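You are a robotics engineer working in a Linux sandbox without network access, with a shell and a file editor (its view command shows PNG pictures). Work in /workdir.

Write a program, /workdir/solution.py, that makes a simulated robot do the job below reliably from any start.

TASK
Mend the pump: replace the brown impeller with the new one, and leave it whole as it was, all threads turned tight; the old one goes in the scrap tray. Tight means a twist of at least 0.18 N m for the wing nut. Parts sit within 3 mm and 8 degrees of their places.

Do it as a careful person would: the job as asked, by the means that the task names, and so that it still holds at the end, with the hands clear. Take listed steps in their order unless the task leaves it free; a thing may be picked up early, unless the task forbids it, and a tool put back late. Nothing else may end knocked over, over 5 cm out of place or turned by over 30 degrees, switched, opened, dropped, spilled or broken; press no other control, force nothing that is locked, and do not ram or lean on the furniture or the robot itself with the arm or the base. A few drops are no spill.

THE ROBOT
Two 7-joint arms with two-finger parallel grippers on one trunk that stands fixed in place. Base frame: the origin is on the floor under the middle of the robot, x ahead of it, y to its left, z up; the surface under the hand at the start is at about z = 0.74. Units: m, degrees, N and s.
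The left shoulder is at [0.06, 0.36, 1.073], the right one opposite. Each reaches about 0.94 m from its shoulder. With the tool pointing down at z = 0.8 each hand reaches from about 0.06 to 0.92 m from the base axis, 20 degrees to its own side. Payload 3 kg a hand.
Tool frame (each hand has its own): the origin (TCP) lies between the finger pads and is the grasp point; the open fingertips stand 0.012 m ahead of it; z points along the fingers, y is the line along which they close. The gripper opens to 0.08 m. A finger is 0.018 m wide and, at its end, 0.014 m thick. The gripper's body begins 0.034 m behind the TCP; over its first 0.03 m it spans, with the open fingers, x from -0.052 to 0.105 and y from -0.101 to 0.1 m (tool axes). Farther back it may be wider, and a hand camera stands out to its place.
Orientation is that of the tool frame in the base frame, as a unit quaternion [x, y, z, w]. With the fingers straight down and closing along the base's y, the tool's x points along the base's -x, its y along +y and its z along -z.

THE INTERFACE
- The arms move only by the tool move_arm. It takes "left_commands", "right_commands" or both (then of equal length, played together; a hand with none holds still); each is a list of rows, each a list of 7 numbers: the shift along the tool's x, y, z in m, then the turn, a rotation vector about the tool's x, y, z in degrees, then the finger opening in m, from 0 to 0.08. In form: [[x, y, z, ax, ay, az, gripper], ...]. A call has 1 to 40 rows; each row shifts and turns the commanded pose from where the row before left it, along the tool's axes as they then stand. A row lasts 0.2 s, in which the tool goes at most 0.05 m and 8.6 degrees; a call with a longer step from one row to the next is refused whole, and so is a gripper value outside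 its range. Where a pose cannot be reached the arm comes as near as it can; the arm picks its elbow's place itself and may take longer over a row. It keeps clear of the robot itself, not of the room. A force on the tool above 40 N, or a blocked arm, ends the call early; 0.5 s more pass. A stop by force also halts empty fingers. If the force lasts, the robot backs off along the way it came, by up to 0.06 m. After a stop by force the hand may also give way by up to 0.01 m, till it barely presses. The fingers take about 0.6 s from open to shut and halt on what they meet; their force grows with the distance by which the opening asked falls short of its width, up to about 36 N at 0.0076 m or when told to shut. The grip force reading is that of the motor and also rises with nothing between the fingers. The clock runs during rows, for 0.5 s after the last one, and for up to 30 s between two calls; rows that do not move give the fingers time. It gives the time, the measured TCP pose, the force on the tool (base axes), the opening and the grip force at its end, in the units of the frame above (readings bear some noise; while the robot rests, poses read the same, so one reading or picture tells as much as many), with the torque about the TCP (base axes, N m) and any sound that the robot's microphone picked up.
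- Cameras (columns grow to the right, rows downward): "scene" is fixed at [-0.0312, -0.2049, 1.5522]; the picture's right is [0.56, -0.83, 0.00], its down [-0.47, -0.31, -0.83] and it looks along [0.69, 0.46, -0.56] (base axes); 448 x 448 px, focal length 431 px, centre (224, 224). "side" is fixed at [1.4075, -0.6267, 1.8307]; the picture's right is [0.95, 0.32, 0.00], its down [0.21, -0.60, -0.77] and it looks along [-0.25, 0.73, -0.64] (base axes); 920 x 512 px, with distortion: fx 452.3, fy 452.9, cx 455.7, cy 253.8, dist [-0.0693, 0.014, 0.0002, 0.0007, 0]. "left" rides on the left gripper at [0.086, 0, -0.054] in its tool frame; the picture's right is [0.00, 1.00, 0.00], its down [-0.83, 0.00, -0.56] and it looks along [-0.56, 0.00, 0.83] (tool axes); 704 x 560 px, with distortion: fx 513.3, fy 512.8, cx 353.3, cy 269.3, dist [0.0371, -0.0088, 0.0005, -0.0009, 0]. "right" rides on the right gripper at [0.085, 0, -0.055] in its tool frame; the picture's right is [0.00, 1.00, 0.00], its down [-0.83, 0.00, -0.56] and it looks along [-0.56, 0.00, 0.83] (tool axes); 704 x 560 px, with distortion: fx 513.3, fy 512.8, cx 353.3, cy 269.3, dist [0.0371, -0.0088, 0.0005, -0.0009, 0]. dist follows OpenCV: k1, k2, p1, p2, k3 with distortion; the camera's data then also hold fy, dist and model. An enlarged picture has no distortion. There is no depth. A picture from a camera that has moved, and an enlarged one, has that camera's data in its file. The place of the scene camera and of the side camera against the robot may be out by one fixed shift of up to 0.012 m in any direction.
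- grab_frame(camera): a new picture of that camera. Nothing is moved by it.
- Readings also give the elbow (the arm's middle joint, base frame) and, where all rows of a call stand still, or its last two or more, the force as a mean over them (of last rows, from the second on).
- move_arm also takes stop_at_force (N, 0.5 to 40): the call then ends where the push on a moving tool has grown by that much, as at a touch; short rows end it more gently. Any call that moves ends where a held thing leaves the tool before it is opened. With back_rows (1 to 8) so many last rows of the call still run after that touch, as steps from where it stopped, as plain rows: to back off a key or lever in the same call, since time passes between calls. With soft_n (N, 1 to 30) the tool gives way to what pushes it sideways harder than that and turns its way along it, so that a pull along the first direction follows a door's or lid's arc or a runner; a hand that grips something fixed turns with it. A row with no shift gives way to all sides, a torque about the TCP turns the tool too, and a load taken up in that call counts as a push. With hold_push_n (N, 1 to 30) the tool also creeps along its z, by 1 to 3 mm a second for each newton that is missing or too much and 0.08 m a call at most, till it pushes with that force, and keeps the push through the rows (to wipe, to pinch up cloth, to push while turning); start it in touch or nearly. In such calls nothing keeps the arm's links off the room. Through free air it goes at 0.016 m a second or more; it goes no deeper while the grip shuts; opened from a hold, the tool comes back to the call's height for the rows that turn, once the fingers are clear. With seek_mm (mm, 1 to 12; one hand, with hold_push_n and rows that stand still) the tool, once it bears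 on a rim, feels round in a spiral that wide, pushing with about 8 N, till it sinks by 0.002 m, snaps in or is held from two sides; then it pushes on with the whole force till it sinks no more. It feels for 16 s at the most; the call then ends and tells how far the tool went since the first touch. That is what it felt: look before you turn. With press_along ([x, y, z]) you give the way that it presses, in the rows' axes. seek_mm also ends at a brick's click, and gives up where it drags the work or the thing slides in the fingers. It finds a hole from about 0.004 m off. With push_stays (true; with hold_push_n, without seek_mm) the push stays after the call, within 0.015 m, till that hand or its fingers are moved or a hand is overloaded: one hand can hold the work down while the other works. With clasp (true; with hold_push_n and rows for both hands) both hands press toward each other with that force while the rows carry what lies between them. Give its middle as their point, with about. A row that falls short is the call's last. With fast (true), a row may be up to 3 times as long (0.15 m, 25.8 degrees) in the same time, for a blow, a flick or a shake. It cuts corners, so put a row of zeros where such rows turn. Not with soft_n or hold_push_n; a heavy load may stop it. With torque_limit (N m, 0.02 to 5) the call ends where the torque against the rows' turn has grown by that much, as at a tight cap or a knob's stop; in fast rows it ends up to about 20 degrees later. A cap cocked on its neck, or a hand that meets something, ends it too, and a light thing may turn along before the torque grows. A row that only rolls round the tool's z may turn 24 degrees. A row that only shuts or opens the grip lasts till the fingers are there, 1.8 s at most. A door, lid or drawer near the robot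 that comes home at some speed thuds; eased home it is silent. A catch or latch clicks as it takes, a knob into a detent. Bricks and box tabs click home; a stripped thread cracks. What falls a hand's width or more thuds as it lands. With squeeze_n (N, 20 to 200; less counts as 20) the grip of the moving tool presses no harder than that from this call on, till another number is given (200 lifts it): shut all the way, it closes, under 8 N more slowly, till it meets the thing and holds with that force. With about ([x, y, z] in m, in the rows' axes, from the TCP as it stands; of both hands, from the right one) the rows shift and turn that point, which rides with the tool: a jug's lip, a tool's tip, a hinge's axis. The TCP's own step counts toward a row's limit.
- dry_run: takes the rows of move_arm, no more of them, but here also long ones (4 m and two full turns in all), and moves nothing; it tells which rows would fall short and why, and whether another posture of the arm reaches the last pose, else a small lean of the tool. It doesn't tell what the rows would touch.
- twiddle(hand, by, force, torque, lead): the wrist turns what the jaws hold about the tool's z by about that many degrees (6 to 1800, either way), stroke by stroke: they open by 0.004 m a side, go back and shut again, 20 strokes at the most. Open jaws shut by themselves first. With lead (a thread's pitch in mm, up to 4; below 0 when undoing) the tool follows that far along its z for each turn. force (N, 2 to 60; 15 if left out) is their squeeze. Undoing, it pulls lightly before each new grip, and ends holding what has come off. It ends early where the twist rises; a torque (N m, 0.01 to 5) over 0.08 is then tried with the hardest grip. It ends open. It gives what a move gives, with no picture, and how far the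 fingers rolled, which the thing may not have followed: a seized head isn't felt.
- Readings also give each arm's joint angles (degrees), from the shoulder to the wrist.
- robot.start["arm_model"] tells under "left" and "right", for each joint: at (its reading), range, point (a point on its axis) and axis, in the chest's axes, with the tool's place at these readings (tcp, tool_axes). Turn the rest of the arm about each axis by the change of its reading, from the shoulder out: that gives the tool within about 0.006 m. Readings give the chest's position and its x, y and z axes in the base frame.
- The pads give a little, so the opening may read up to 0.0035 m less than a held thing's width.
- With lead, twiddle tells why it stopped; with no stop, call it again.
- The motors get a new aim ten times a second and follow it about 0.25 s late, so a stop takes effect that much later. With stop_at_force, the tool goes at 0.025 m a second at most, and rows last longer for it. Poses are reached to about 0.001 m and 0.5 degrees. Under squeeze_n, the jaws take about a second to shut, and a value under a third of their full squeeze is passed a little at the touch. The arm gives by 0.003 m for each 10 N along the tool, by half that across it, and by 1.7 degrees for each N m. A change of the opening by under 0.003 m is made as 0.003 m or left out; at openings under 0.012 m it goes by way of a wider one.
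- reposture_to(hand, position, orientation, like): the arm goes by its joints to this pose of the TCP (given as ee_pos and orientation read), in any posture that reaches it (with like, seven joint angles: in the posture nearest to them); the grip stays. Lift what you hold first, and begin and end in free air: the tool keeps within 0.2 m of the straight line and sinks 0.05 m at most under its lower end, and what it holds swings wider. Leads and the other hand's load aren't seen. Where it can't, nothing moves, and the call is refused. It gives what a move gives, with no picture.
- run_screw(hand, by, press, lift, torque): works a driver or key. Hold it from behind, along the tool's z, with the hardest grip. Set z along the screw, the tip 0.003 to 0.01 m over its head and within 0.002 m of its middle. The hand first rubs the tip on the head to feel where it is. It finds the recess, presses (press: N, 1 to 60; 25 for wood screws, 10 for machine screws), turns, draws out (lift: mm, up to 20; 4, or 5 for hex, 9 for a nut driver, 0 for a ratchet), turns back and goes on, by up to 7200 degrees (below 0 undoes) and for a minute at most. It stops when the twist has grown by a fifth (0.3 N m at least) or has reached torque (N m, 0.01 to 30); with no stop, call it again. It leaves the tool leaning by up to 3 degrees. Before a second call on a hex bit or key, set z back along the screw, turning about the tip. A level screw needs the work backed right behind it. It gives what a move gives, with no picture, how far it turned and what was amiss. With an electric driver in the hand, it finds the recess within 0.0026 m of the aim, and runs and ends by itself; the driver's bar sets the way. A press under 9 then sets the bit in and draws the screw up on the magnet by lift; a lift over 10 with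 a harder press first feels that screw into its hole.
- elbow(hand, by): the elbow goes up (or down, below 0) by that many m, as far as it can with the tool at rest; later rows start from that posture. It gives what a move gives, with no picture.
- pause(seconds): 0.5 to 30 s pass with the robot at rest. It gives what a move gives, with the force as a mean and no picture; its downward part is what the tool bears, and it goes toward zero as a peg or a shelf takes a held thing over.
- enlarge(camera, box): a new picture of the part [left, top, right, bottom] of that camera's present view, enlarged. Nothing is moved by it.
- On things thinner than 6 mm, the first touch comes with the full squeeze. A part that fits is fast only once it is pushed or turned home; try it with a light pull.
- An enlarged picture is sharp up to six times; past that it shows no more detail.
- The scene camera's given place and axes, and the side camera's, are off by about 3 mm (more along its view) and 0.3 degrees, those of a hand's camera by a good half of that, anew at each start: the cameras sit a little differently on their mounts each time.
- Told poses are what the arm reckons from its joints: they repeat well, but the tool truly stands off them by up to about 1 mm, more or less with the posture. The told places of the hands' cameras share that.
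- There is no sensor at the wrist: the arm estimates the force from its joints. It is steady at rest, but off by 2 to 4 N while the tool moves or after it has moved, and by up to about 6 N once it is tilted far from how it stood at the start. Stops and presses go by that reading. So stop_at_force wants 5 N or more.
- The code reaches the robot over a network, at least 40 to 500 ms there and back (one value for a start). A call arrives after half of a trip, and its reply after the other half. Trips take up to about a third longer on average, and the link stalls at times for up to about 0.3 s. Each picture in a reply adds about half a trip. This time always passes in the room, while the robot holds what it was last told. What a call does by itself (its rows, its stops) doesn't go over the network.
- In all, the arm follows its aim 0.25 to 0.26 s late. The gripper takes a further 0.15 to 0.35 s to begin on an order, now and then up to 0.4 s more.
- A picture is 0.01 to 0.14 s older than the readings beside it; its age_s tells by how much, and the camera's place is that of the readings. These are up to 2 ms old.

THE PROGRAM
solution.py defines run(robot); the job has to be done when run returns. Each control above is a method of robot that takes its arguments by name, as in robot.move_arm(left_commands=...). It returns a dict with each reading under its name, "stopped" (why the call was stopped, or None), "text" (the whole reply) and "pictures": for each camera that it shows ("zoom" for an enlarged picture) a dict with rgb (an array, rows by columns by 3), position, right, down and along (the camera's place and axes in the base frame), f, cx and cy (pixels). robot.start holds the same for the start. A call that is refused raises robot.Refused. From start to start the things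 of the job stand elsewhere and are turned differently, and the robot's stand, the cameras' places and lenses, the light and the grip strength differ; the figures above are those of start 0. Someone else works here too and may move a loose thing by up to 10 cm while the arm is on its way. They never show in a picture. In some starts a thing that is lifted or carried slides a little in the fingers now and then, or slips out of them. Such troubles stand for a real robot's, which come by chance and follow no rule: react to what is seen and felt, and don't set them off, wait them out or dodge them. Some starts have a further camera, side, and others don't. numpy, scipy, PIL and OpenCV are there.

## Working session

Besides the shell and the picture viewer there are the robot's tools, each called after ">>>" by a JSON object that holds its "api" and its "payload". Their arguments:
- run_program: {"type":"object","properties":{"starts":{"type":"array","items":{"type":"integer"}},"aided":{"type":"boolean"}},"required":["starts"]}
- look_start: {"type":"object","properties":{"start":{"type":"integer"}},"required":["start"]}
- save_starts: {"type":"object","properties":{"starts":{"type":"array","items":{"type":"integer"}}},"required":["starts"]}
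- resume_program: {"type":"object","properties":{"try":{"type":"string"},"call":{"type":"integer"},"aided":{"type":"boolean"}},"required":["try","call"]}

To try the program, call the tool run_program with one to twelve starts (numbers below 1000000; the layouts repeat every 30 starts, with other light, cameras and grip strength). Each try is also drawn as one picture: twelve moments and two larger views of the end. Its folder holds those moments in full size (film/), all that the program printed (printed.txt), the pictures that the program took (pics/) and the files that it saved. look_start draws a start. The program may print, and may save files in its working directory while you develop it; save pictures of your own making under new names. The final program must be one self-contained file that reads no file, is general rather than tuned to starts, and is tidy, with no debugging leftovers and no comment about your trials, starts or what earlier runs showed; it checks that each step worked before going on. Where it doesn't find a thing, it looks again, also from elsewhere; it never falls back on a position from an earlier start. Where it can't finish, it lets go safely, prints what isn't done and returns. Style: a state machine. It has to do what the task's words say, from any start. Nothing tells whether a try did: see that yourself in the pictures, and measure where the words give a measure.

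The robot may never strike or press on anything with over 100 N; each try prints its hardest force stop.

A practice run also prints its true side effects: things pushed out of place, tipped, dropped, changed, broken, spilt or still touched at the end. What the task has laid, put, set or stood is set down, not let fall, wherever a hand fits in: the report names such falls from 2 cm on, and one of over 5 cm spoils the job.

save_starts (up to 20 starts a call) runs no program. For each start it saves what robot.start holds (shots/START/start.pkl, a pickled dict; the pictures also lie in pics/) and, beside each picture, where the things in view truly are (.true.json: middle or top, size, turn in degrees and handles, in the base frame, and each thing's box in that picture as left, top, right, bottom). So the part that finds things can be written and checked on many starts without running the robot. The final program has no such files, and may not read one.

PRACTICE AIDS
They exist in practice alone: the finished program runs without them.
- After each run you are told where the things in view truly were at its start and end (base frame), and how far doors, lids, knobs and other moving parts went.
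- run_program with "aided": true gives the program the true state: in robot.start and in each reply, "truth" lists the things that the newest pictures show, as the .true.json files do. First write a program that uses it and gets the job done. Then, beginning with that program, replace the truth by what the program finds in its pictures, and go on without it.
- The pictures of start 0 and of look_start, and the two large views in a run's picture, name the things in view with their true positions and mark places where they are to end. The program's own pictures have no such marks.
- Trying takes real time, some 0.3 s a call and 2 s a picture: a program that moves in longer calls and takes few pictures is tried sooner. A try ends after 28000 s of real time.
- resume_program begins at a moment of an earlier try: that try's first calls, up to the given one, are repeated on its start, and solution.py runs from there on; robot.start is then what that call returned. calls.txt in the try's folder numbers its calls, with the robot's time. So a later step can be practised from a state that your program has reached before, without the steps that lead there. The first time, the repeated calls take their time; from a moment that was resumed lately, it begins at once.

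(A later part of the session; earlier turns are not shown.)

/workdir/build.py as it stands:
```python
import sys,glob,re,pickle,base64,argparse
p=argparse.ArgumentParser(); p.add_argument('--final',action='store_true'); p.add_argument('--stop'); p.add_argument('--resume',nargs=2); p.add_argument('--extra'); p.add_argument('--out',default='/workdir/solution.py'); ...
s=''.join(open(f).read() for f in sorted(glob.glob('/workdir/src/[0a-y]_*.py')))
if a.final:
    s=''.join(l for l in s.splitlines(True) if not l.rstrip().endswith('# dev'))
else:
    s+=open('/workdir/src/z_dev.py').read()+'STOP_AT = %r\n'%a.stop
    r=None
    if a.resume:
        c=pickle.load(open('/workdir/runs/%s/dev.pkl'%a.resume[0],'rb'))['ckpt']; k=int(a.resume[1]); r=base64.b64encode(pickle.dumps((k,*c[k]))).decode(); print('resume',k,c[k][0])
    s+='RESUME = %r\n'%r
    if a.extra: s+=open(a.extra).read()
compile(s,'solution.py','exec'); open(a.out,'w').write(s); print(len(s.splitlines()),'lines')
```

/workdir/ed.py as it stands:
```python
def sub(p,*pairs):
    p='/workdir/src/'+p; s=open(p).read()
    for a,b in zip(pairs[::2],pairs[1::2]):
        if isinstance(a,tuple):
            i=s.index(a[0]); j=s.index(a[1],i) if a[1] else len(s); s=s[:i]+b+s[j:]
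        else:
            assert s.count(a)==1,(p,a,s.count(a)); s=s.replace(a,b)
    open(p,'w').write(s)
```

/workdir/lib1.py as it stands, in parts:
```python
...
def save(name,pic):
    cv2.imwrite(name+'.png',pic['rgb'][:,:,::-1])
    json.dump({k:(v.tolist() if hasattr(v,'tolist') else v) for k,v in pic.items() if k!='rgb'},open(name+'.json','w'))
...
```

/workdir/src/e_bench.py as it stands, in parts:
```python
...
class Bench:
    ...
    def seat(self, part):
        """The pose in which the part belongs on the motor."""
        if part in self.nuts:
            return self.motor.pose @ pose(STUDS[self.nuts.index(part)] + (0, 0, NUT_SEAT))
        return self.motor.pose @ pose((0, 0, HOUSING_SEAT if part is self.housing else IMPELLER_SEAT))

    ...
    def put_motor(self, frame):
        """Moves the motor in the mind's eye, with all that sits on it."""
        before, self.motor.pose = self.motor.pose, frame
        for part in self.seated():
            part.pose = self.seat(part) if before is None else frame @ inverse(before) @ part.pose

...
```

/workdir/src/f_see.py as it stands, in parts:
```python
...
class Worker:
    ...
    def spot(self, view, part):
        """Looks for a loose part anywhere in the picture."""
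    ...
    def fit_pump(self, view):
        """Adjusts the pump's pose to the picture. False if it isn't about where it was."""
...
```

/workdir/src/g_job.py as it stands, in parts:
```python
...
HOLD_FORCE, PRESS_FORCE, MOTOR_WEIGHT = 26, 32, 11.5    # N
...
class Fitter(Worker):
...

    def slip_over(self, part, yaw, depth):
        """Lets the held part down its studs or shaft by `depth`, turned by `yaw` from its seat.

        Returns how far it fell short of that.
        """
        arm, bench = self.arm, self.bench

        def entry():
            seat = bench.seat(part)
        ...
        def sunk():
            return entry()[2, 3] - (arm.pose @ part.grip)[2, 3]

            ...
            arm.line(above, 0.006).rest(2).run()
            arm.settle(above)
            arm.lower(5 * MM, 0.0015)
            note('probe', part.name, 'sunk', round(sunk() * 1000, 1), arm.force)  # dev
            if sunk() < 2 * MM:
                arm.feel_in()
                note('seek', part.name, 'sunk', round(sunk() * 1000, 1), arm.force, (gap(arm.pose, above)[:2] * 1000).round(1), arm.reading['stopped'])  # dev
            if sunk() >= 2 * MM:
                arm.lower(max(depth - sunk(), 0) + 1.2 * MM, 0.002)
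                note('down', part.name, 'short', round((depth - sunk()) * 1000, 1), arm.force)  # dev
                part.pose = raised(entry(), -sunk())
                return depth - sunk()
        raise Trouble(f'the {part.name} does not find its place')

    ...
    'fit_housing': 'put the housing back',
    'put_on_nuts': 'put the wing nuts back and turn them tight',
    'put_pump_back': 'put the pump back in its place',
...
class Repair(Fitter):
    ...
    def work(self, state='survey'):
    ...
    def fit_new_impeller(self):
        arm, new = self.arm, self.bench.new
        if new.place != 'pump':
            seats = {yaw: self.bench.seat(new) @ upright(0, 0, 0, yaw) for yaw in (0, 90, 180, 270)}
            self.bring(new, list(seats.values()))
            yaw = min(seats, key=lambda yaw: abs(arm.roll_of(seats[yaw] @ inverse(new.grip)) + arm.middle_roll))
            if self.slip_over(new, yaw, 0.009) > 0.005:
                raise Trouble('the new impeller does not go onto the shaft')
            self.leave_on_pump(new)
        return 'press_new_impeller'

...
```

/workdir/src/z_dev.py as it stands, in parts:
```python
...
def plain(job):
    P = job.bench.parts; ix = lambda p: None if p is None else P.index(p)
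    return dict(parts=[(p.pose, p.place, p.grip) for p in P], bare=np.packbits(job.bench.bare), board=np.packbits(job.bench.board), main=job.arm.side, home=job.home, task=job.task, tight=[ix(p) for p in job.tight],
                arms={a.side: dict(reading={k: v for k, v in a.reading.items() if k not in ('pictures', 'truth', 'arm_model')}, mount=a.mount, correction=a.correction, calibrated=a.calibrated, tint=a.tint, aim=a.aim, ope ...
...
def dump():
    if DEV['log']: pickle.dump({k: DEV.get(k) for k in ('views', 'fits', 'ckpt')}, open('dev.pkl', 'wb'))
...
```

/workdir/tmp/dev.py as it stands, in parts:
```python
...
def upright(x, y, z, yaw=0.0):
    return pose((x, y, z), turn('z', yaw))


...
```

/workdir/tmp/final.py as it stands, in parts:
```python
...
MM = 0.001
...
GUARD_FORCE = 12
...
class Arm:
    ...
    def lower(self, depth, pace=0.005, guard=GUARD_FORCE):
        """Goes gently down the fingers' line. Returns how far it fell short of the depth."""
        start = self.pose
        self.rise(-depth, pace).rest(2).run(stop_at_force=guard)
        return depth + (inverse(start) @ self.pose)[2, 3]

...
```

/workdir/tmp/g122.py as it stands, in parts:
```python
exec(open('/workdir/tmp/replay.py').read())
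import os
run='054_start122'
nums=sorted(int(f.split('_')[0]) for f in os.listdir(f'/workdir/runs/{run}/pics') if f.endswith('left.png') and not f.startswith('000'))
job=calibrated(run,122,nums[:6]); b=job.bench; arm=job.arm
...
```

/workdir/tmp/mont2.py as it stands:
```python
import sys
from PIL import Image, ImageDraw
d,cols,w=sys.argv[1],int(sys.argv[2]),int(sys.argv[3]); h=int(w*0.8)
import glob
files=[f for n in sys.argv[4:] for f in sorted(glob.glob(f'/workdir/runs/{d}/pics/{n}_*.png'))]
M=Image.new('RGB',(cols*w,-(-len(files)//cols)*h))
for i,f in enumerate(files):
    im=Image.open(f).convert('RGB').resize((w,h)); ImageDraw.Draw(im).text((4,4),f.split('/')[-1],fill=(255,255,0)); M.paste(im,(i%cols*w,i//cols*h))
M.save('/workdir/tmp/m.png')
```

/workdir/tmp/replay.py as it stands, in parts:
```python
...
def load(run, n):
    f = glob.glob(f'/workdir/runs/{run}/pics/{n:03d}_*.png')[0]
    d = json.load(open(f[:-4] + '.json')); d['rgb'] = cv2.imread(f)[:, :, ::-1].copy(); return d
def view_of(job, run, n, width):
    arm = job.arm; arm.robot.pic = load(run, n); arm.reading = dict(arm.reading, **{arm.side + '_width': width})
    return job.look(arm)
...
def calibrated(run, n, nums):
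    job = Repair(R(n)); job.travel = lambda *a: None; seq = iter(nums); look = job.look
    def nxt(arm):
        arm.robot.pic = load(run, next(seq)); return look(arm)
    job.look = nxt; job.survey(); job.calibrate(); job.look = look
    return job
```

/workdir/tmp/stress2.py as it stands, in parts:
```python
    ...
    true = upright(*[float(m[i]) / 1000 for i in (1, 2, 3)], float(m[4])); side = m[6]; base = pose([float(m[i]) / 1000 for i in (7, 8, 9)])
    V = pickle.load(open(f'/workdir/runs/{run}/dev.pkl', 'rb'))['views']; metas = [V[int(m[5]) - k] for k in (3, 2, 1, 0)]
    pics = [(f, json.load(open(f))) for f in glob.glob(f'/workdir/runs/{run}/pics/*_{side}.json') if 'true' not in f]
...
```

```bash
cd /workdir && cat > tmp/mk122.py <<'E'
exec(open('/workdir/tmp/replay.py').read())
import os
run='054_start122'
nums=sorted(int(f.split('_')[0]) for f in os.listdir(f'/workdir/runs/{run}/pics') if f.endswith('left.png') and not f.startswith('000'))
job=calibrated(run,122,nums[:6]); b=job.bench; arm=job.arm
b.old.place='tray'; b.old.pose=upright(.771,-.129,.754,-39); b.new.place='pump'; b.new.pose=b.seat(b.new)
nut=b.nuts[2]; nut.place='lost'
v=view_of(job,run,756,0.048); g=job.spot(v,b.motor); b.put_motor(g.pose); job.fit_pump(v)
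for n in (730,732,734,748): view_of(job,run,n,0.011)
nut.pose=upright(.64,.31,.88); job.tight={b.nuts[0],b.nuts[1]}; job.task='put_on_nuts'
pickle.dump({'ckpt':{685:('recover',plain(job))}},open(f'/workdir/runs/{run}/dev.pkl','wb'))
E
python3 tmp/mk122.py | tail -2; cat > tmp/x_fresh.py <<'E'
def EXTRA(job, state):
    for a in job.arms:
        a.reading = a.robot.start; a.aim = a.pose; a.opening = 0.0 if a.width < 0.03 else min(a.width, 0.08)
    job.work(state)
E
python3 build.py --resume 054_start122 685 --extra tmp/x_fresh.py
```

```text
    0 #0 spot motor (743.8 140.9 750.0) y-87.6 t0.5 s0.64 o0.77 n384 v7
    0 #0 pump (743.8 140.9 750.0) y-87.6 t0.5 s0.65 o0.00 n378 v7
resume 685 recover
2417 lines
```

>>> {"api": "resume_program", "payload": {"try": "054_start122", "call": 685, "aided": true}}

```text
start 122: the program ran to its end; ended at 1666 s after 225 calls; force stops 0; side effects: none; picture: runs/056_start122/film.png
truly, at the start (base frame, m): drain pump motor middle [0.803, 0.129, 0.784], turned -87.0 degrees; impeller middle [0.633, 0.01, 0.762], turned 178.0 degrees; pump housing middle [0.802, 0.129, 0.832], turned -87.0 degrees; wing nut middle [0.853, 0.132, 0.817], turned -87.0 degrees; wing nut middle [0.768, 0.173, 0.817], turned -87.0 degrees; wing nut middle [0.772, 0.082, 0.817], turned -87.0 degrees; scrap tray top [0.779, -0.144, 0.754], turned -90.0 degrees; green parts board middle [0.739, 0.146, 0.745], turned -90.0 degrees; scrap tray middle [0.779, -0.144, 0.761], turned -90.0 degrees
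truly, at the end (base frame, m): drain pump motor middle [0.803, 0.13, 0.784], turned -87.0 degrees; impeller middle [0.799, 0.13, 0.816], turned 93.0 degrees; pump housing middle [0.802, 0.13, 0.832], turned -87.0 degrees; wing nut middle [0.853, 0.133, 0.817], turned -111.0 degrees; wing nut middle [0.768, 0.174, 0.817], turned -175.0 degrees; wing nut middle [0.773, 0.083, 0.817], turned -52.0 degrees; brown impeller middle [0.771, -0.129, 0.766], turned -39.0 degrees; scrap tray top [0.779, -0.144, 0.754], turned -90.0 degrees
The twist on wing nut 3 is 0.33 N m.
The pump is mended.
```

```bash
cd /workdir && python3 build.py --final && cut -c1-170 runs/056_start122/log.txt | head -60
```

```text
2309 lines
    0 #685 ===== recover
 1250 #687 spot wing nut 3 (580.6 374.5 750.8) y-76.5 t120.1 s0.73 o0.77 n121 v1
 1260 #693 spot wing nut 3 (583.4 377.3 741.7) y-87.1 t96.9 s0.74 o0.51 n134 v4
 1260 #693 spot wing nut 3 (580.8 376.3 750.9) y-85.8 t100.2 s0.60 o0.63 n105 v4
 1260 #693 spot wing nut 3 (582.3 374.8 746.1) y-84.4 t97.1 s0.62 o0.92 n97 v4
 1260 #693 size up wing nut 3 (582.5 374.7 746.4) y-85.1 t97.4 s0.61 o0.00 n318 v4
 1260 #693 ===== put_on_nuts
 1273 #699 spot wing nut 3 (583.5 377.3 741.6) y-87.0 t96.4 s0.75 o0.52 n137 v7
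 1273 #699 spot wing nut 3 (580.3 376.9 752.3) y-86.0 t101.0 s0.60 o0.66 n106 v7
 1273 #699 spot wing nut 3 (581.4 374.3 744.5) y-84.1 t96.4 s0.63 o0.90 n100 v7
 1273 #699 size up wing nut 3 (582.5 374.6 746.4) y-85.3 t97.3 s0.60 o0.00 n313 v7
 1280 #701 dry (567.1 369.7 751.8) y15.0 t0.0 every row is in reach
 1280 #702 dry (653.4 315.0 762.4) y-127.3 t0.0 every row is in reach
 1290 #707 settle [-0.3  0.9  0.2] [ 0.2  0.  -0.1]
 1292 #708 stop left stopped in row 8 (left hand): the force on the tool changed by as much as was asked; the commanded pose now li [-1.2  0.5  0.4] (567.4 368.8 752.3) y
 1292 #708 pinch height 0.5 [-1.2  0.5  0.4] (567.1 369.7 751.8) y15.0 t0.0
 1294 #709 pinch wing nut 3 0.0274 of 0 [-1.3  0.2  3.2]
 1305 #714 release height -0.0 [ 1.8 -0.4  2.1] 0.0274 (645.2 301.9 756.6) y132.2 t97.3
 1318 #722 spot wing nut 3 (644.6 302.1 755.1) y135.6 t96.4 s0.76 o0.88 n122 v12
 1318 #722 spot wing nut 3 (645.3 300.3 753.0) y126.7 t96.4 s0.80 o0.86 n143 v12
 1318 #722 spot wing nut 3 (642.3 301.1 753.5) y131.9 t95.5 s0.70 o0.87 n128 v12
 1318 #722 size up wing nut 3 (644.2 301.6 756.4) y134.6 t96.6 s0.72 o0.00 n377 v12
 1318 #723 dry (654.2 316.8 765.2) y56.8 t43.0 every row is in reach
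 1318 #724 dry (654.1 316.6 772.3) y56.8 t30.0 every row is in reach
 1333 #727 settle [ 0.1  0.  -0.3] [-0.2 -0.1 -0.1]
 1335 #728 stop left stopped in row 8 (left hand): the force on the tool changed by as much as was asked; the commanded pose now li [ 0.9 -0.1 -2.4] (655.4 318.7 765.4) y
 1335 #728 pinch height 0.2 [ 0.9 -0.1 -2.4] (654.2 316.8 765.2) y56.8 t43.0
 1337 #729 pinch wing nut 3 0.0272 of 0.0275 [ 1.   0.3 -0.6]
 1345 #733 release height 2.2 [-2.   0.2  8.2] 0.0272 (655.5 319.0 752.6) y134.7 t23.8
 1351 #737 refit wing nut 3 (655.1 317.7 750.0) y132.4 t0.2 s0.36 o0.32 n57 v15
 1351 #737 spot wing nut 3 (655.1 312.4 748.9) y136.7 t0.2 s0.75 o0.53 n118 v15
 1353 #739 refit wing nut 3 (654.8 312.8 749.7) y136.7 t0.2 s0.83 o0.73 n267 v16
 1353 #739 refit wing nut 3 (654.8 312.7 749.6) y136.8 t0.3 s0.91 o0.73 n149 v16
 1359 #743 settle [ 0.5  0.6 -0.1] [0.1 0.2 0.2]
 1362 #745 grasp wing nut 3 0.0023 [-0.7  1.5  0.8]
 1364 #747 load wing nut 3 (-0.9 0.1 -24.4) y-179.3 t0.6 s0.93 o0.00 n76 v17
 1364 #747   grip moved [-0.23  0.11  0.7 ] [ 0.6 -0.4  0.5]
 1368 #749 pump (743.5 141.0 749.9) y-87.6 t0.2 s0.74 o0.00 n369 v18
 1370 #751 load wing nut 3 (-1.1 0.1 -24.3) y-179.4 t1.1 s0.92 o0.00 n74 v19
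 1370 #751   grip moved [-0.23  0.    0.06] [-0.   1.1 -0.1]
 1370 #751 stud (717.6 93.7 750.0) y-87.5 t0.2 s0.94 o0.00 n31 v19
 1376 #755 settle [-0.   1.   0.8] [-0.1  0.2  0.1]
 1377 #756 probe wing nut 3 sunk 3.6 [ 0.5 -1.2  3. ]
 1379 #757 down wing nut 3 short 0.4 [-1.  -0.2  5.2]
 1386 #758 nut started -177 6.2 [1.5 1.2 3.4] 0.24
 1391 #761 pump (743.4 140.6 749.9) y-87.6 t0.2 s0.75 o0.00 n355 v20
 1391 #762 seated wing nut 3 (717.0 93.5 812.6) y-27.0 t0.2 s0.93 o0.00 n148 v21
 1391 #762   on seat (0.1 -0.0 5.7) y60.6 t0.3
 1394 #764 pump (743.5 140.4 749.8) y-87.7 t0.3 s0.72 o0.00 n251 v22
 1394 #764 wings s0.85 n143 off [-0.2 -0. ] yaw -0.3 dz -0.06 lift 5.7 err [-0.7 -0.   0.8]
 1399 #767 settle [-0.4  0.4 -0.1] [ 0.2 -0.1  0.2]
 1410 #773 pump (743.1 140.3 749.9) y-87.6 t0.2 s0.74 o0.00 n349 v23
 1410 #774 seated wing nut 3 (716.6 93.2 812.1) y22.4 t0.2 s0.92 o0.00 n157 v24
 1410 #774   on seat (0.1 -0.0 5.2) y110.0 t0.3
 1414 #776 pump (743.1 140.2 750.1) y-87.7 t0.3 s0.74 o0.00 n335 v25
 1414 #776 wings s0.83 n133 off [-0.3  0. ] yaw 0.5 dz 0.02 lift 5.2 err [-0.7  0.1  0.6]
 1422 #780 pump (743.2 140.3 750.2) y-87.7 t0.3 s0.74 o0.00 n337 v26
 1422 #780 wings s0.78 n132 off [-0.   0.2] yaw -4.9 dz 0.00 lift 4.7 err [-0.4  0.1  0.9]
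 1430 #784 pump (743.2 140.3 750.0) y-87.8 t0.3 s0.73 o0.00 n331 v27
 1430 #784 wings s0.76 n127 off [ 0.1 -0.1] yaw -5.3 dz -0.04 lift 4.2 err [-0.9 -0.3  0.8]
```

```bash
cd /workdir && ls tmp/*.py | tr '\n' ' '; for r in 050_start102 054_start126 050_start103 054_start127; do echo; echo $r; cat runs/$r/printed.txt | head -5; done
```

```text
tmp/chk.py tmp/dev.py tmp/dev_a.py tmp/dev_b.py tmp/dev_c.py tmp/e1.py tmp/e2.py tmp/final.py tmp/final_044.py tmp/final_050.py tmp/final_052.py tmp/g121.py tmp/g122.py tmp/h.py tmp/lint.py tmp/mk122.py tmp/mont2.py tmp/off26.py tmp/off26b.py tmp/r100.py tmp/reachmap.py tmp/replay.py tmp/sol.py tmp/stress.py tmp/stress2.py tmp/studs_neg.py tmp/t1.py tmp/t10.py tmp/t11.py tmp/t12.py tmp/t13.py tmp/t14.py tmp/t15.py tmp/t16.py tmp/t17.py tmp/t2.py tmp/t3.py tmp/t4.py tmp/t5.py tmp/t6.py tmp/t7.py tmp/t8.py tmp/t9.py tmp/workplace.py tmp/x1.py tmp/x2.py tmp/x26.py tmp/x3.py tmp/x4.py tmp/x5.py tmp/x6.py tmp/x7.py tmp/x7a.py tmp/x8.py tmp/x9.py tmp/x_fresh.py 
050_start102
put_on_nuts: the fingers missed the wing nut 1
put_on_nuts: the left hand cannot get at the wing nut 1
The twist on wing nut 2 is 0.29 N m.
The twist on wing nut 3 is 0.28 N m.
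The twist on wing nut 1 is 0.31 N m.

054_start126
put_on_nuts: the fingers missed the wing nut 1
The twist on wing nut 1 is 0.29 N m.
The twist on wing nut 2 is 0.28 N m.
The twist on wing nut 3 is 0.35 N m.
The pump is mended.

050_start103
fit_new_impeller: the new impeller does not go onto the shaft
The twist on wing nut 1 is 0.31 N m.
The twist on wing nut 2 is 0.29 N m.
The twist on wing nut 3 is 0.30 N m.
The pump is mended.

054_start127
take_off_nuts: the wing nut 3 slipped out of the fingers
fit_new_impeller: the new impeller does not go onto the shaft
recover: the new impeller slipped out of the fingers
put_on_nuts: the wing nut 1 slipped out of the fingers
The twist on wing nut 1 is 0.36 N m.
```

```bash
cd /workdir && cat > tmp/seq.py <<'E'
import sys, os, json
exec(open('/workdir/tmp/replay.py').read())
run, lo, hi = sys.argv[1], int(sys.argv[2]), int(sys.argv[3])
MOUNT = None
for f in sorted((f for f in os.listdir(f'/workdir/runs/{run}/pics') if f.endswith('.png')), key=lambda f: int(f.split('_')[0])):
    n = int(f.split('_')[0])
    if lo <= n <= hi:
        d = json.load(open(f'/workdir/runs/{run}/pics/{f[:-4]}.json')); print(f[:-4], (np.array(d['position']) * 1000).round().astype(int), end='; ')
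E
for r in 050_start103 054_start127; do echo $r; python3 tmp/seq.py $r 330 480; echo; done
```

```text
050_start103
331_left [709 165 945]; 332_zoom [709 165 945]; 350_zoom [758 188 888]; 354_left [688 -60 837]; 362_right [ 736 -200  976]; 365_left [761 400 901]; 368_zoom [760 401 859]; 376_zoom [760 402 866]; 378_left [689 155 952]; 380_left [686 154 913]; 381_zoom [686 154 913]; 394_left [581 412 872]; 395_zoom [581 412 872]; 400_left [664 432 902]; 402_zoom [665 433 860]; 411_zoom [665 432 866]; 413_left [662 118 951]; 415_left [662 119 912]; 416_zoom [662 119 912]; 425_left [709 166 946]; 426_zoom [709 166 946]; 432_left [707 165 944]; 433_zoom [707 165 944]; 435_left [591 212 929]; 437_left [590 211 887]; 443_left [591 211 894]; 445_left [663  52 978]; 447_left [663  53 940]; 454_left [708 165 971]; 456_left [535 -71 900]; 459_zoom [537 -73 858]; 465_zoom [539 -74 865]; 467_left [756 186 948]; 469_zoom [756 185 911]; 479_left [756 187 947]; 480_zoom [756 187 947]; 
054_start127
336_zoom [626 295 888]; 340_left [ 666 -102  838]; 347_right [ 677 -300  976]; 349_right [792 -52 907]; 351_right [ 747 -164  906]; 353_right [ 636 -118  907]; 355_right [681  -6 907]; 357_right [ 754 -161  901]; 359_zoom [ 754 -161  859]; 369_right [ 620 -151  872]; 370_zoom [ 620 -151  872]; 376_left [581  14 903]; 378_zoom [580  14 861]; 387_zoom [580  14 867]; 389_left [560 257 951]; 391_left [560 257 914]; 392_zoom [560 257 914]; 404_left [ 496  125 1045]; 406_left [548  26 917]; 408_left [585 166 918]; 410_left [697  74 918]; 413_left [582   3 902]; 415_zoom [582   4 860]; 423_zoom [582   5 868]; 427_left [537 218 952]; 429_left [537 218 915]; 430_zoom [537 218 915]; 439_left [576 268 946]; 440_zoom [576 268 946]; 449_left [577 268 945]; 450_zoom [577 268 945]; 452_left [568 401 930];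 454_left [568 402 887]; 462_left [567 399 893]; 464_left [532 197 978]; 466_left [532 197 941]; 475_left [577 268 972]; 477_left [682  58 900]; 479_zoom [682  59 858]; 
```

```bash
cd /workdir && python3 tmp/mont2.py 050_start103 4 440 376 380 381 394 395 416 425 426 && cp tmp/m.png tmp/m1.png && python3 tmp/mont2.py 054_start127 4 440 387 391 392 404 && python3 - <<'E'
from PIL import Image
a,b=Image.open('/workdir/tmp/m1.png'),Image.open('/workdir/tmp/m.png'); M=Image.new('RGB',(a.width,a.height+b.height)); M.paste(a,(0,0)); M.paste(b,(0,a.height)); M.save('/workdir/tmp/m.png')
E
for r in 050_start103 054_start127; do awk '$1>=325 && $1<=365 {printf "%s %s %s; ", $1,$2,substr($4,1,4)}' runs/$r/calls.txt; echo; done; grep -h -E "probe new|seek new|down new" runs/0[345]*/log.txt | cut -c1-110
```

```text
325 606.7 move; 326 608.0 move; 327 609.8 move; 328 611.5 move; 329 613.2 move; 330 613.3 enla; 331 616.7 move; 332 616.9 grab; 333 618.5 move; 334 618.6 grab; 335 618.9 enla; 336 620.5 move; 337 621.8 move; 338 623.0 move; 339 624.3 move; 340 626.2 move; 341 627.9 move; 342 628.9 move; 343 630.4 move; 344 631.9 move; 345 633.5 elbo; 346 636.8 move; 347 637.0 grab; 348 637.2 enla; 349 638.8 move; 350 641.3 move; 351 643.4 move; 352 645.6 move; 353 645.8 grab; 354 647.4 move; 355 647.5 enla; 356 649.0 move; 357 650.2 move; 358 651.5 move; 359 652.8 move; 360 654.6 move; 361 656.3 move; 362 658.0 move; 363 658.1 enla; 364 662.3 move; 365 662.4 grab; 
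325 571.0 move; 326 573.4 move; 327 575.4 move; 328 580.5 move; 329 585.0 move; 330 585.1 grab; 331 586.6 move; 332 586.7 enla; 333 588.1 move; 334 589.3 move; 335 590.5 move; 336 591.6 move; 337 593.5 move; 338 595.0 move; 339 596.6 move; 340 596.7 enla; 341 600.0 move; 342 600.1 grab; 343 601.6 move; 344 601.7 grab; 345 601.9 enla; 346 603.4 move; 347 604.6 move; 348 605.8 move; 349 607.0 move; 350 608.8 move; 351 610.3 move; 352 611.3 move; 353 612.7 move; 354 614.4 move; 355 615.4 move; 356 617.6 move; 357 617.6 grab; 358 620.6 move; 359 620.7 grab; 360 623.4 move; 361 623.5 grab; 362 626.2 move; 363 626.3 grab; 364 631.7 move; 365 631.8 grab; 
  578 #324 probe new impeller sunk 3.0 [-0.7  0.1  0.3]
  580 #325 down new impeller short 4.2 [-4.4  1.2  8.8]
  666 #316 probe new impeller sunk 2.3 [-1.6 -2.4  3.3]
  668 #317 down new impeller short 1.9 [-1.9 -3.7  8.7]
  575 #316 probe new impeller sunk 2.4 [0.5 1.  2.3]
  577 #317 down new impeller short 3.6 [-0.5  1.5 10.9]
  559 #321 set down new impeller short -0.4 [-0.5  1.1  2.6] 0.0149 (600.0 -70.0 750.0) y58.4 t0.0
  596 #346 probe new impeller sunk 2.8 [-3.1  1.7  2.5]
  597 #347 down new impeller short 1.6 [-4.9  2.4  8.1]
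  592 #353 set down new impeller short 0.7 [0.2 0.7 3.1] 0.0148 (640.0 -70.0 750.0) y56.7 t0.0
  625 #375 probe new impeller sunk 2.6 [ 1.5 -0.1  0.3]
  627 #376 down new impeller short 2.7 [ 2.2 -1.9  7.1]
  682 #338 probe new impeller sunk 2.2 [1.4 0.3 1.6]
  684 #339 down new impeller short 1.9 [1.3 0.3 8.4]
  588 #321 probe new impeller sunk 2.5 [-1.   0.8  2.6]
  590 #322 down new impeller short 2.6 [-1.4  2.6  9.3]
  651 #334 probe new impeller sunk 2.1 [-1.9 -0.5  1.7]
  653 #335 down new impeller short 1.6 [-1.9 -1.1  6.9]
  611 #335 probe new impeller sunk 2.6 [-0.9 -1.2  3.3]
  613 #336 down new impeller short 2.3 [-0.5 -0.1  8.1]
  606 #343 probe new impeller sunk 2.9 [1.6 0.2 1.1]
  608 #344 down new impeller short 2.1 [1.5 0.7 5.4]
  716 #325 probe new impeller sunk 2.8 [-0.7 -0.3  0. ]
  718 #326 down new impeller short 4.2 [-1.2 -0.6  7.8]
  647 #347 set down new impeller short 1.0 [1.2 1.  2.3] 0.0148 (710.0 0.0 750.0) y149.0 t0.0
  685 #369 probe new impeller sunk 2.3 [-0.7 -1.   4.7]
  687 #370 down new impeller short 3.0 [-2.  -0.6 11.3]
  629 #321 probe new impeller sunk 2.8 [0.2 0.2 4.2]
  631 #322 down new impeller short 2.5 [-2.6  1.7  9.9]
  623 #333 probe new impeller sunk 2.9 [-1.5  0.3  0.2]
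  625 #334 down new impeller short 3.1 [-1.3  2.2  6.6]
  581 #345 probe new impeller sunk 2.6 [0.4 0.7 2.5]
  583 #346 down new impeller short 1.4 [-3.3  0.7  7.2]
  667 #348 probe new impeller sunk 2.5 [-1.3  0.1  3.6]
  669 #349 down new impeller short 1.6 [-3.6  1.1  9.7]
  635 #350 probe new impeller sunk 2.2 [2.8 1.5 3.3]
  637 #351 down new impeller short 1.9 [2.4 2.2 8.1]
  627 #330 probe new impeller sunk 2.0 [1.  0.3 3.9]
  629 #331 down new impeller short 2.5 [ 0.2 -1.1  9.4]
  644 #333 probe new impeller sunk 2.3 [-0.8  1.   4.7]
  646 #334 down new impeller short 2.5 [-2.7 -1.2 11. ]
  596 #339 probe new impeller sunk 2.8 [-1.  -0.7  1.2]
  598 #340 down new impeller short 1.9 [-2.4  0.   7.8]
  660 #350 probe new impeller sunk 2.9 [-0.5 -0.3  2. ]
  662 #351 down new impeller short 2.2 [-0.5  1.2  8.3]
  568 #329 probe new impeller sunk 2.4 [-0.3 -1.6  0.3]
  570 #330 down new impeller short 2.2 [-0.4  0.3  7.1]
  632 #338 probe new impeller sunk 2.5 [ 1.6 -2.2  4. ]
  634 #339 down new impeller short 2.3 [ 1.3 -0.3 11.2]
  588 #319 probe new impeller sunk 1.7 [2.1 1.4 2.2]
  600 #321 seek new impeller sunk 6.9 [ 4.9  1.  -0.5] [-0.9 -0.1] None
  602 #322 down new impeller short 2.0 [0.9 2.5 5.8]
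  653 #323 probe new impeller sunk 2.1 [ 0.5 -1.3  1.6]
  655 #324 down new impeller short 1.8 [-3.  -1.5  7.5]
```

View /workdir/tmp/m.png

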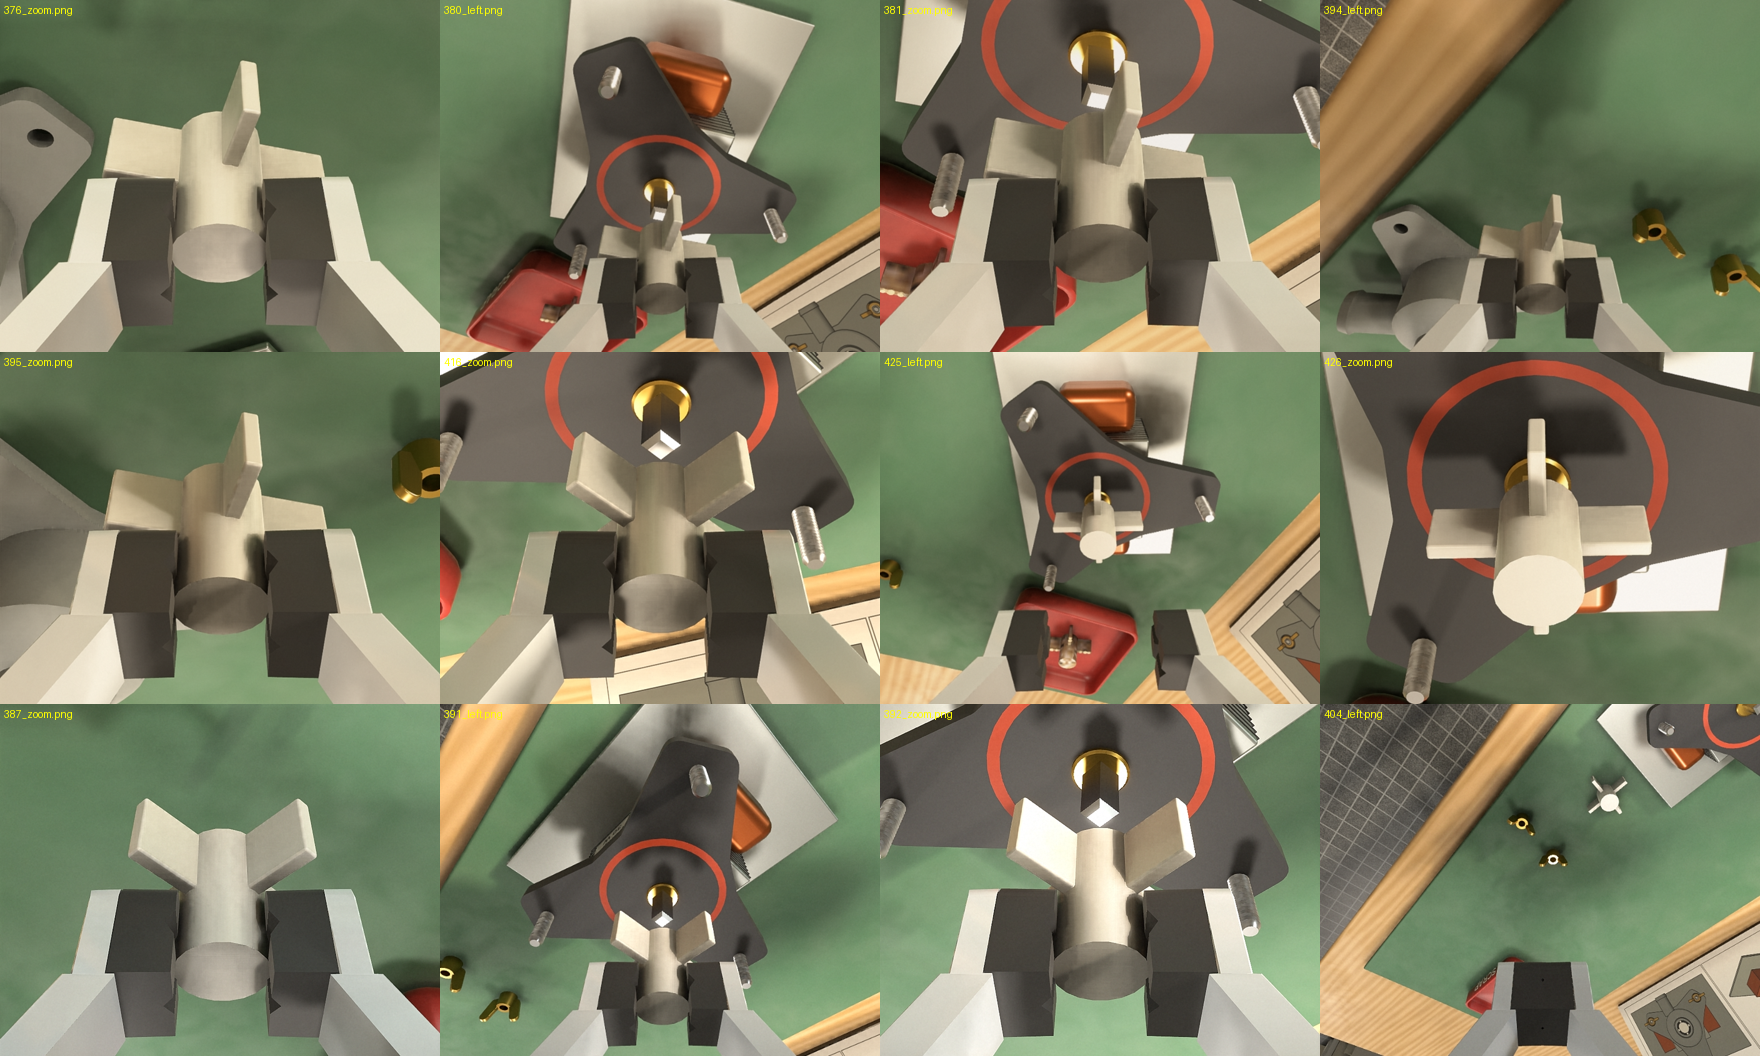

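```bash
cd /workdir && for r in 050_start102 054_start126; do echo $r; python3 tmp/seq.py $r 415 500; echo; done
```

```text
050_start102
416_left [629 212 971]; 418_left [561 231 900]; 420_zoom [562 230 857]; 428_left [618 390 902]; 431_left [530 364 900]; 433_zoom [531 363 858]; 441_zoom [530 363 866]; 443_left [566 162 949]; 446_zoom [566 161 911]; 453_left [730 208 947]; 454_zoom [730 208 947]; 456_left [569 216 906]; 463_left [730 208 948]; 464_zoom [730 208 948]; 466_left [573 145 906]; 476_left [730 209 948]; 477_zoom [730 209 948]; 479_left [574 146 905]; 483_left [574 146 904]; 487_left [574 146 904]; 492_left [575 146 904]; 496_left [576 146 903]; 500_left [575 146 902]; 
054_start126
415_left [625 285 895]; 417_left [630  80 978]; 419_left [631  80 941]; 428_left [675 187 972]; 430_left [558 364 901]; 432_zoom [559 364 859]; 440_left [560 363 900]; 442_left [571 274 900]; 444_zoom [571 276 858]; 449_zoom [571 276 865]; 452_left [732 208 949]; 454_zoom [733 208 910]; 464_left [733 208 947]; 465_zoom [733 207 947]; 467_left [685 161 906]; 476_left [733 207 947]; 477_zoom [733 207 947]; 480_left [686  89 905]; 484_left [687  89 905]; 488_left [686  90 905]; 492_left [686  90 904]; 496_left [686  90 904]; 500_left [687  91 903]; 
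```

```bash
cd /workdir && python3 tmp/mont2.py 050_start102 4 400 418 420 428 431 && cp tmp/m.png tmp/m1.png && python3 tmp/mont2.py 054_start126 4 400 430 432 440 442 && python3 - <<'E'
from PIL import Image
a,b=Image.open('/workdir/tmp/m1.png'),Image.open('/workdir/tmp/m.png'); M=Image.new('RGB',(a.width,a.height+b.height)); M.paste(a,(0,0)); M.paste(b,(0,a.height)); M.save('/workdir/tmp/m.png')
E
```

```text
(no output)
```

View /workdir/tmp/m.png

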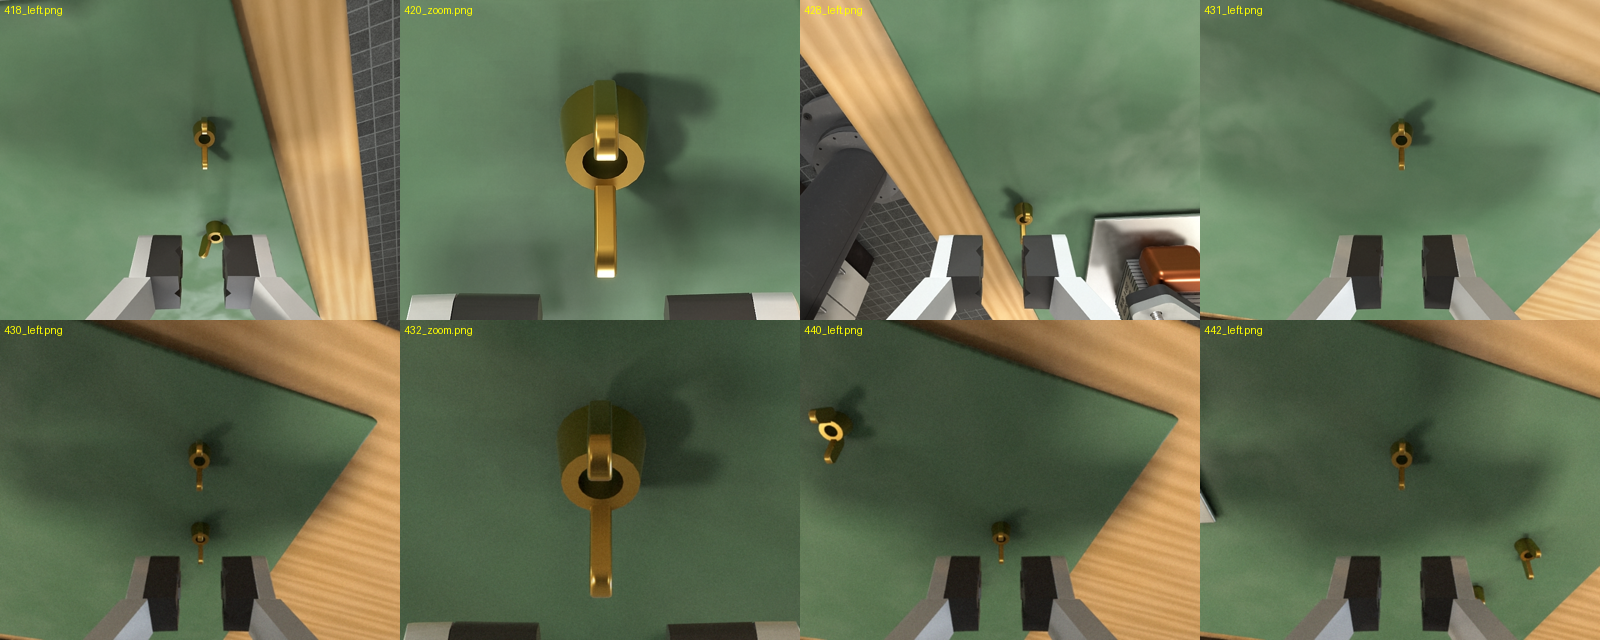

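```bash
cd /workdir && python3 - <<'E'
from ed import sub
sub('g_job.py', "    def slip_over(self, part, yaw, depth):", "    def slip_over(self, part, yaw, depth, push=GUARD_FORCE):",
    "arm.lower(max(depth - sunk(), 0) + 1.2 * MM, 0.002)", "arm.lower(max(depth - sunk(), 0) + 1.2 * MM, 0.002, push)",
    "if self.slip_over(new, yaw, 0.009) > 0.005:", "if self.slip_over(new, yaw, 0.009, PRESS_FORCE / 2) > 0.005:")
E
python3 build.py --final --out tmp/final.py; python3 tmp/lint.py; python3 build.py --final; cp solution.py tmp/final_057.py; md5sum solution.py; diff tmp/final_052.py solution.py; awk 'length>120' solution.py | wc -l
```

```text
2309 lines
undefined set()
dev words []
2309 lines
893eccd8bd6753ce86cf3c57cb4bfc96  solution.py
932a933
>         self.board_top = np.zeros((0, 3))
976c977,978
<         clear = inside & ~view.sample(view.covered(self.others(), 6), GRID)[0]
---
>         held = [(part.shape, part.pose, 0) for part in self.parts if part.place == 'hand']
>         clear = inside & ~view.sample(view.covered(self.others(), 6) | view.covered(held, 20), GRID)[0]
981a984,993
>     def trace_board(self, views, shape, frame):
>         """Finds the board's top closely round a part, for which its edge may be a step."""
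>         points = np.r_[frame[:2, 3], BOARD_Z] + np.mgrid[-60:61:2, -60:61:2, :1].reshape(3, -1).T * MM
>         green, other = np.zeros((2, len(points)), bool)
>         for view in views:
>             shows, inside = view.sample(view.colours['green'], points)
>             inside &= ~view.sample(view.covered([(shape, frame, 0)]), points)[0]
>             green, other = green | inside & shows, other | inside & ~shows
>         self.board_top = points[green & ~other]
> 
1224c1236,1239
<         return best if best and best.score > (0.5 if arm.calibrated else 0.35) else None
---
>         if best is None or best.score < (0.5 if arm.calibrated else 0.35):
>             return None
>         self.bench.trace_board(views, part.shape, best.pose)
>         return best
1305c1320
<         view = view or self.look(arm)
---
>         view = view or arm.look()
1450,1454c1465,1469
<             view = self.look(arm)
<             if self.bench.room(part)[cell_of(frame[:3, 3])] > part.shape.radius:
<                 self.sight_load(arm, None if part.is_small else view)
<                 if self.set_down(arm, frame):
<                     return
---
>             self.sight_load(arm)
>             self.look(arm)
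>             looks_free = self.bench.room(part)[cell_of(frame[:3, 3])] > part.shape.radius
>             if (looks_free or self.setbacks > 2) and self.set_down(arm, frame):
>                 return
1527c1542
<         obstacles = obstacles[np.linalg.norm(obstacles - part.middle, axis=1) < 0.33]
---
>         obstacles = np.vstack([obstacles[np.linalg.norm(obstacles - part.middle, axis=1) < 0.33], self.bench.board_top])
1777c1792
<     def slip_over(self, part, yaw, depth):
---
>     def slip_over(self, part, yaw, depth, push=GUARD_FORCE):
1812c1827
<                 arm.lower(max(depth - sunk(), 0) + 1.2 * MM, 0.002)
---
>                 arm.lower(max(depth - sunk(), 0) + 1.2 * MM, 0.002, push)
2232c2247
<             if self.slip_over(new, yaw, 0.009) > 0.005:
---
>             if self.slip_over(new, yaw, 0.009, PRESS_FORCE / 2) > 0.005:
2265c2280
<         if nut in awkward and self.tight and self.setbacks % 2:
---
>         if nut in awkward and self.tight and self.setbacks % 2 and self.bench.from_pump(nut) < 0.25:
0
```

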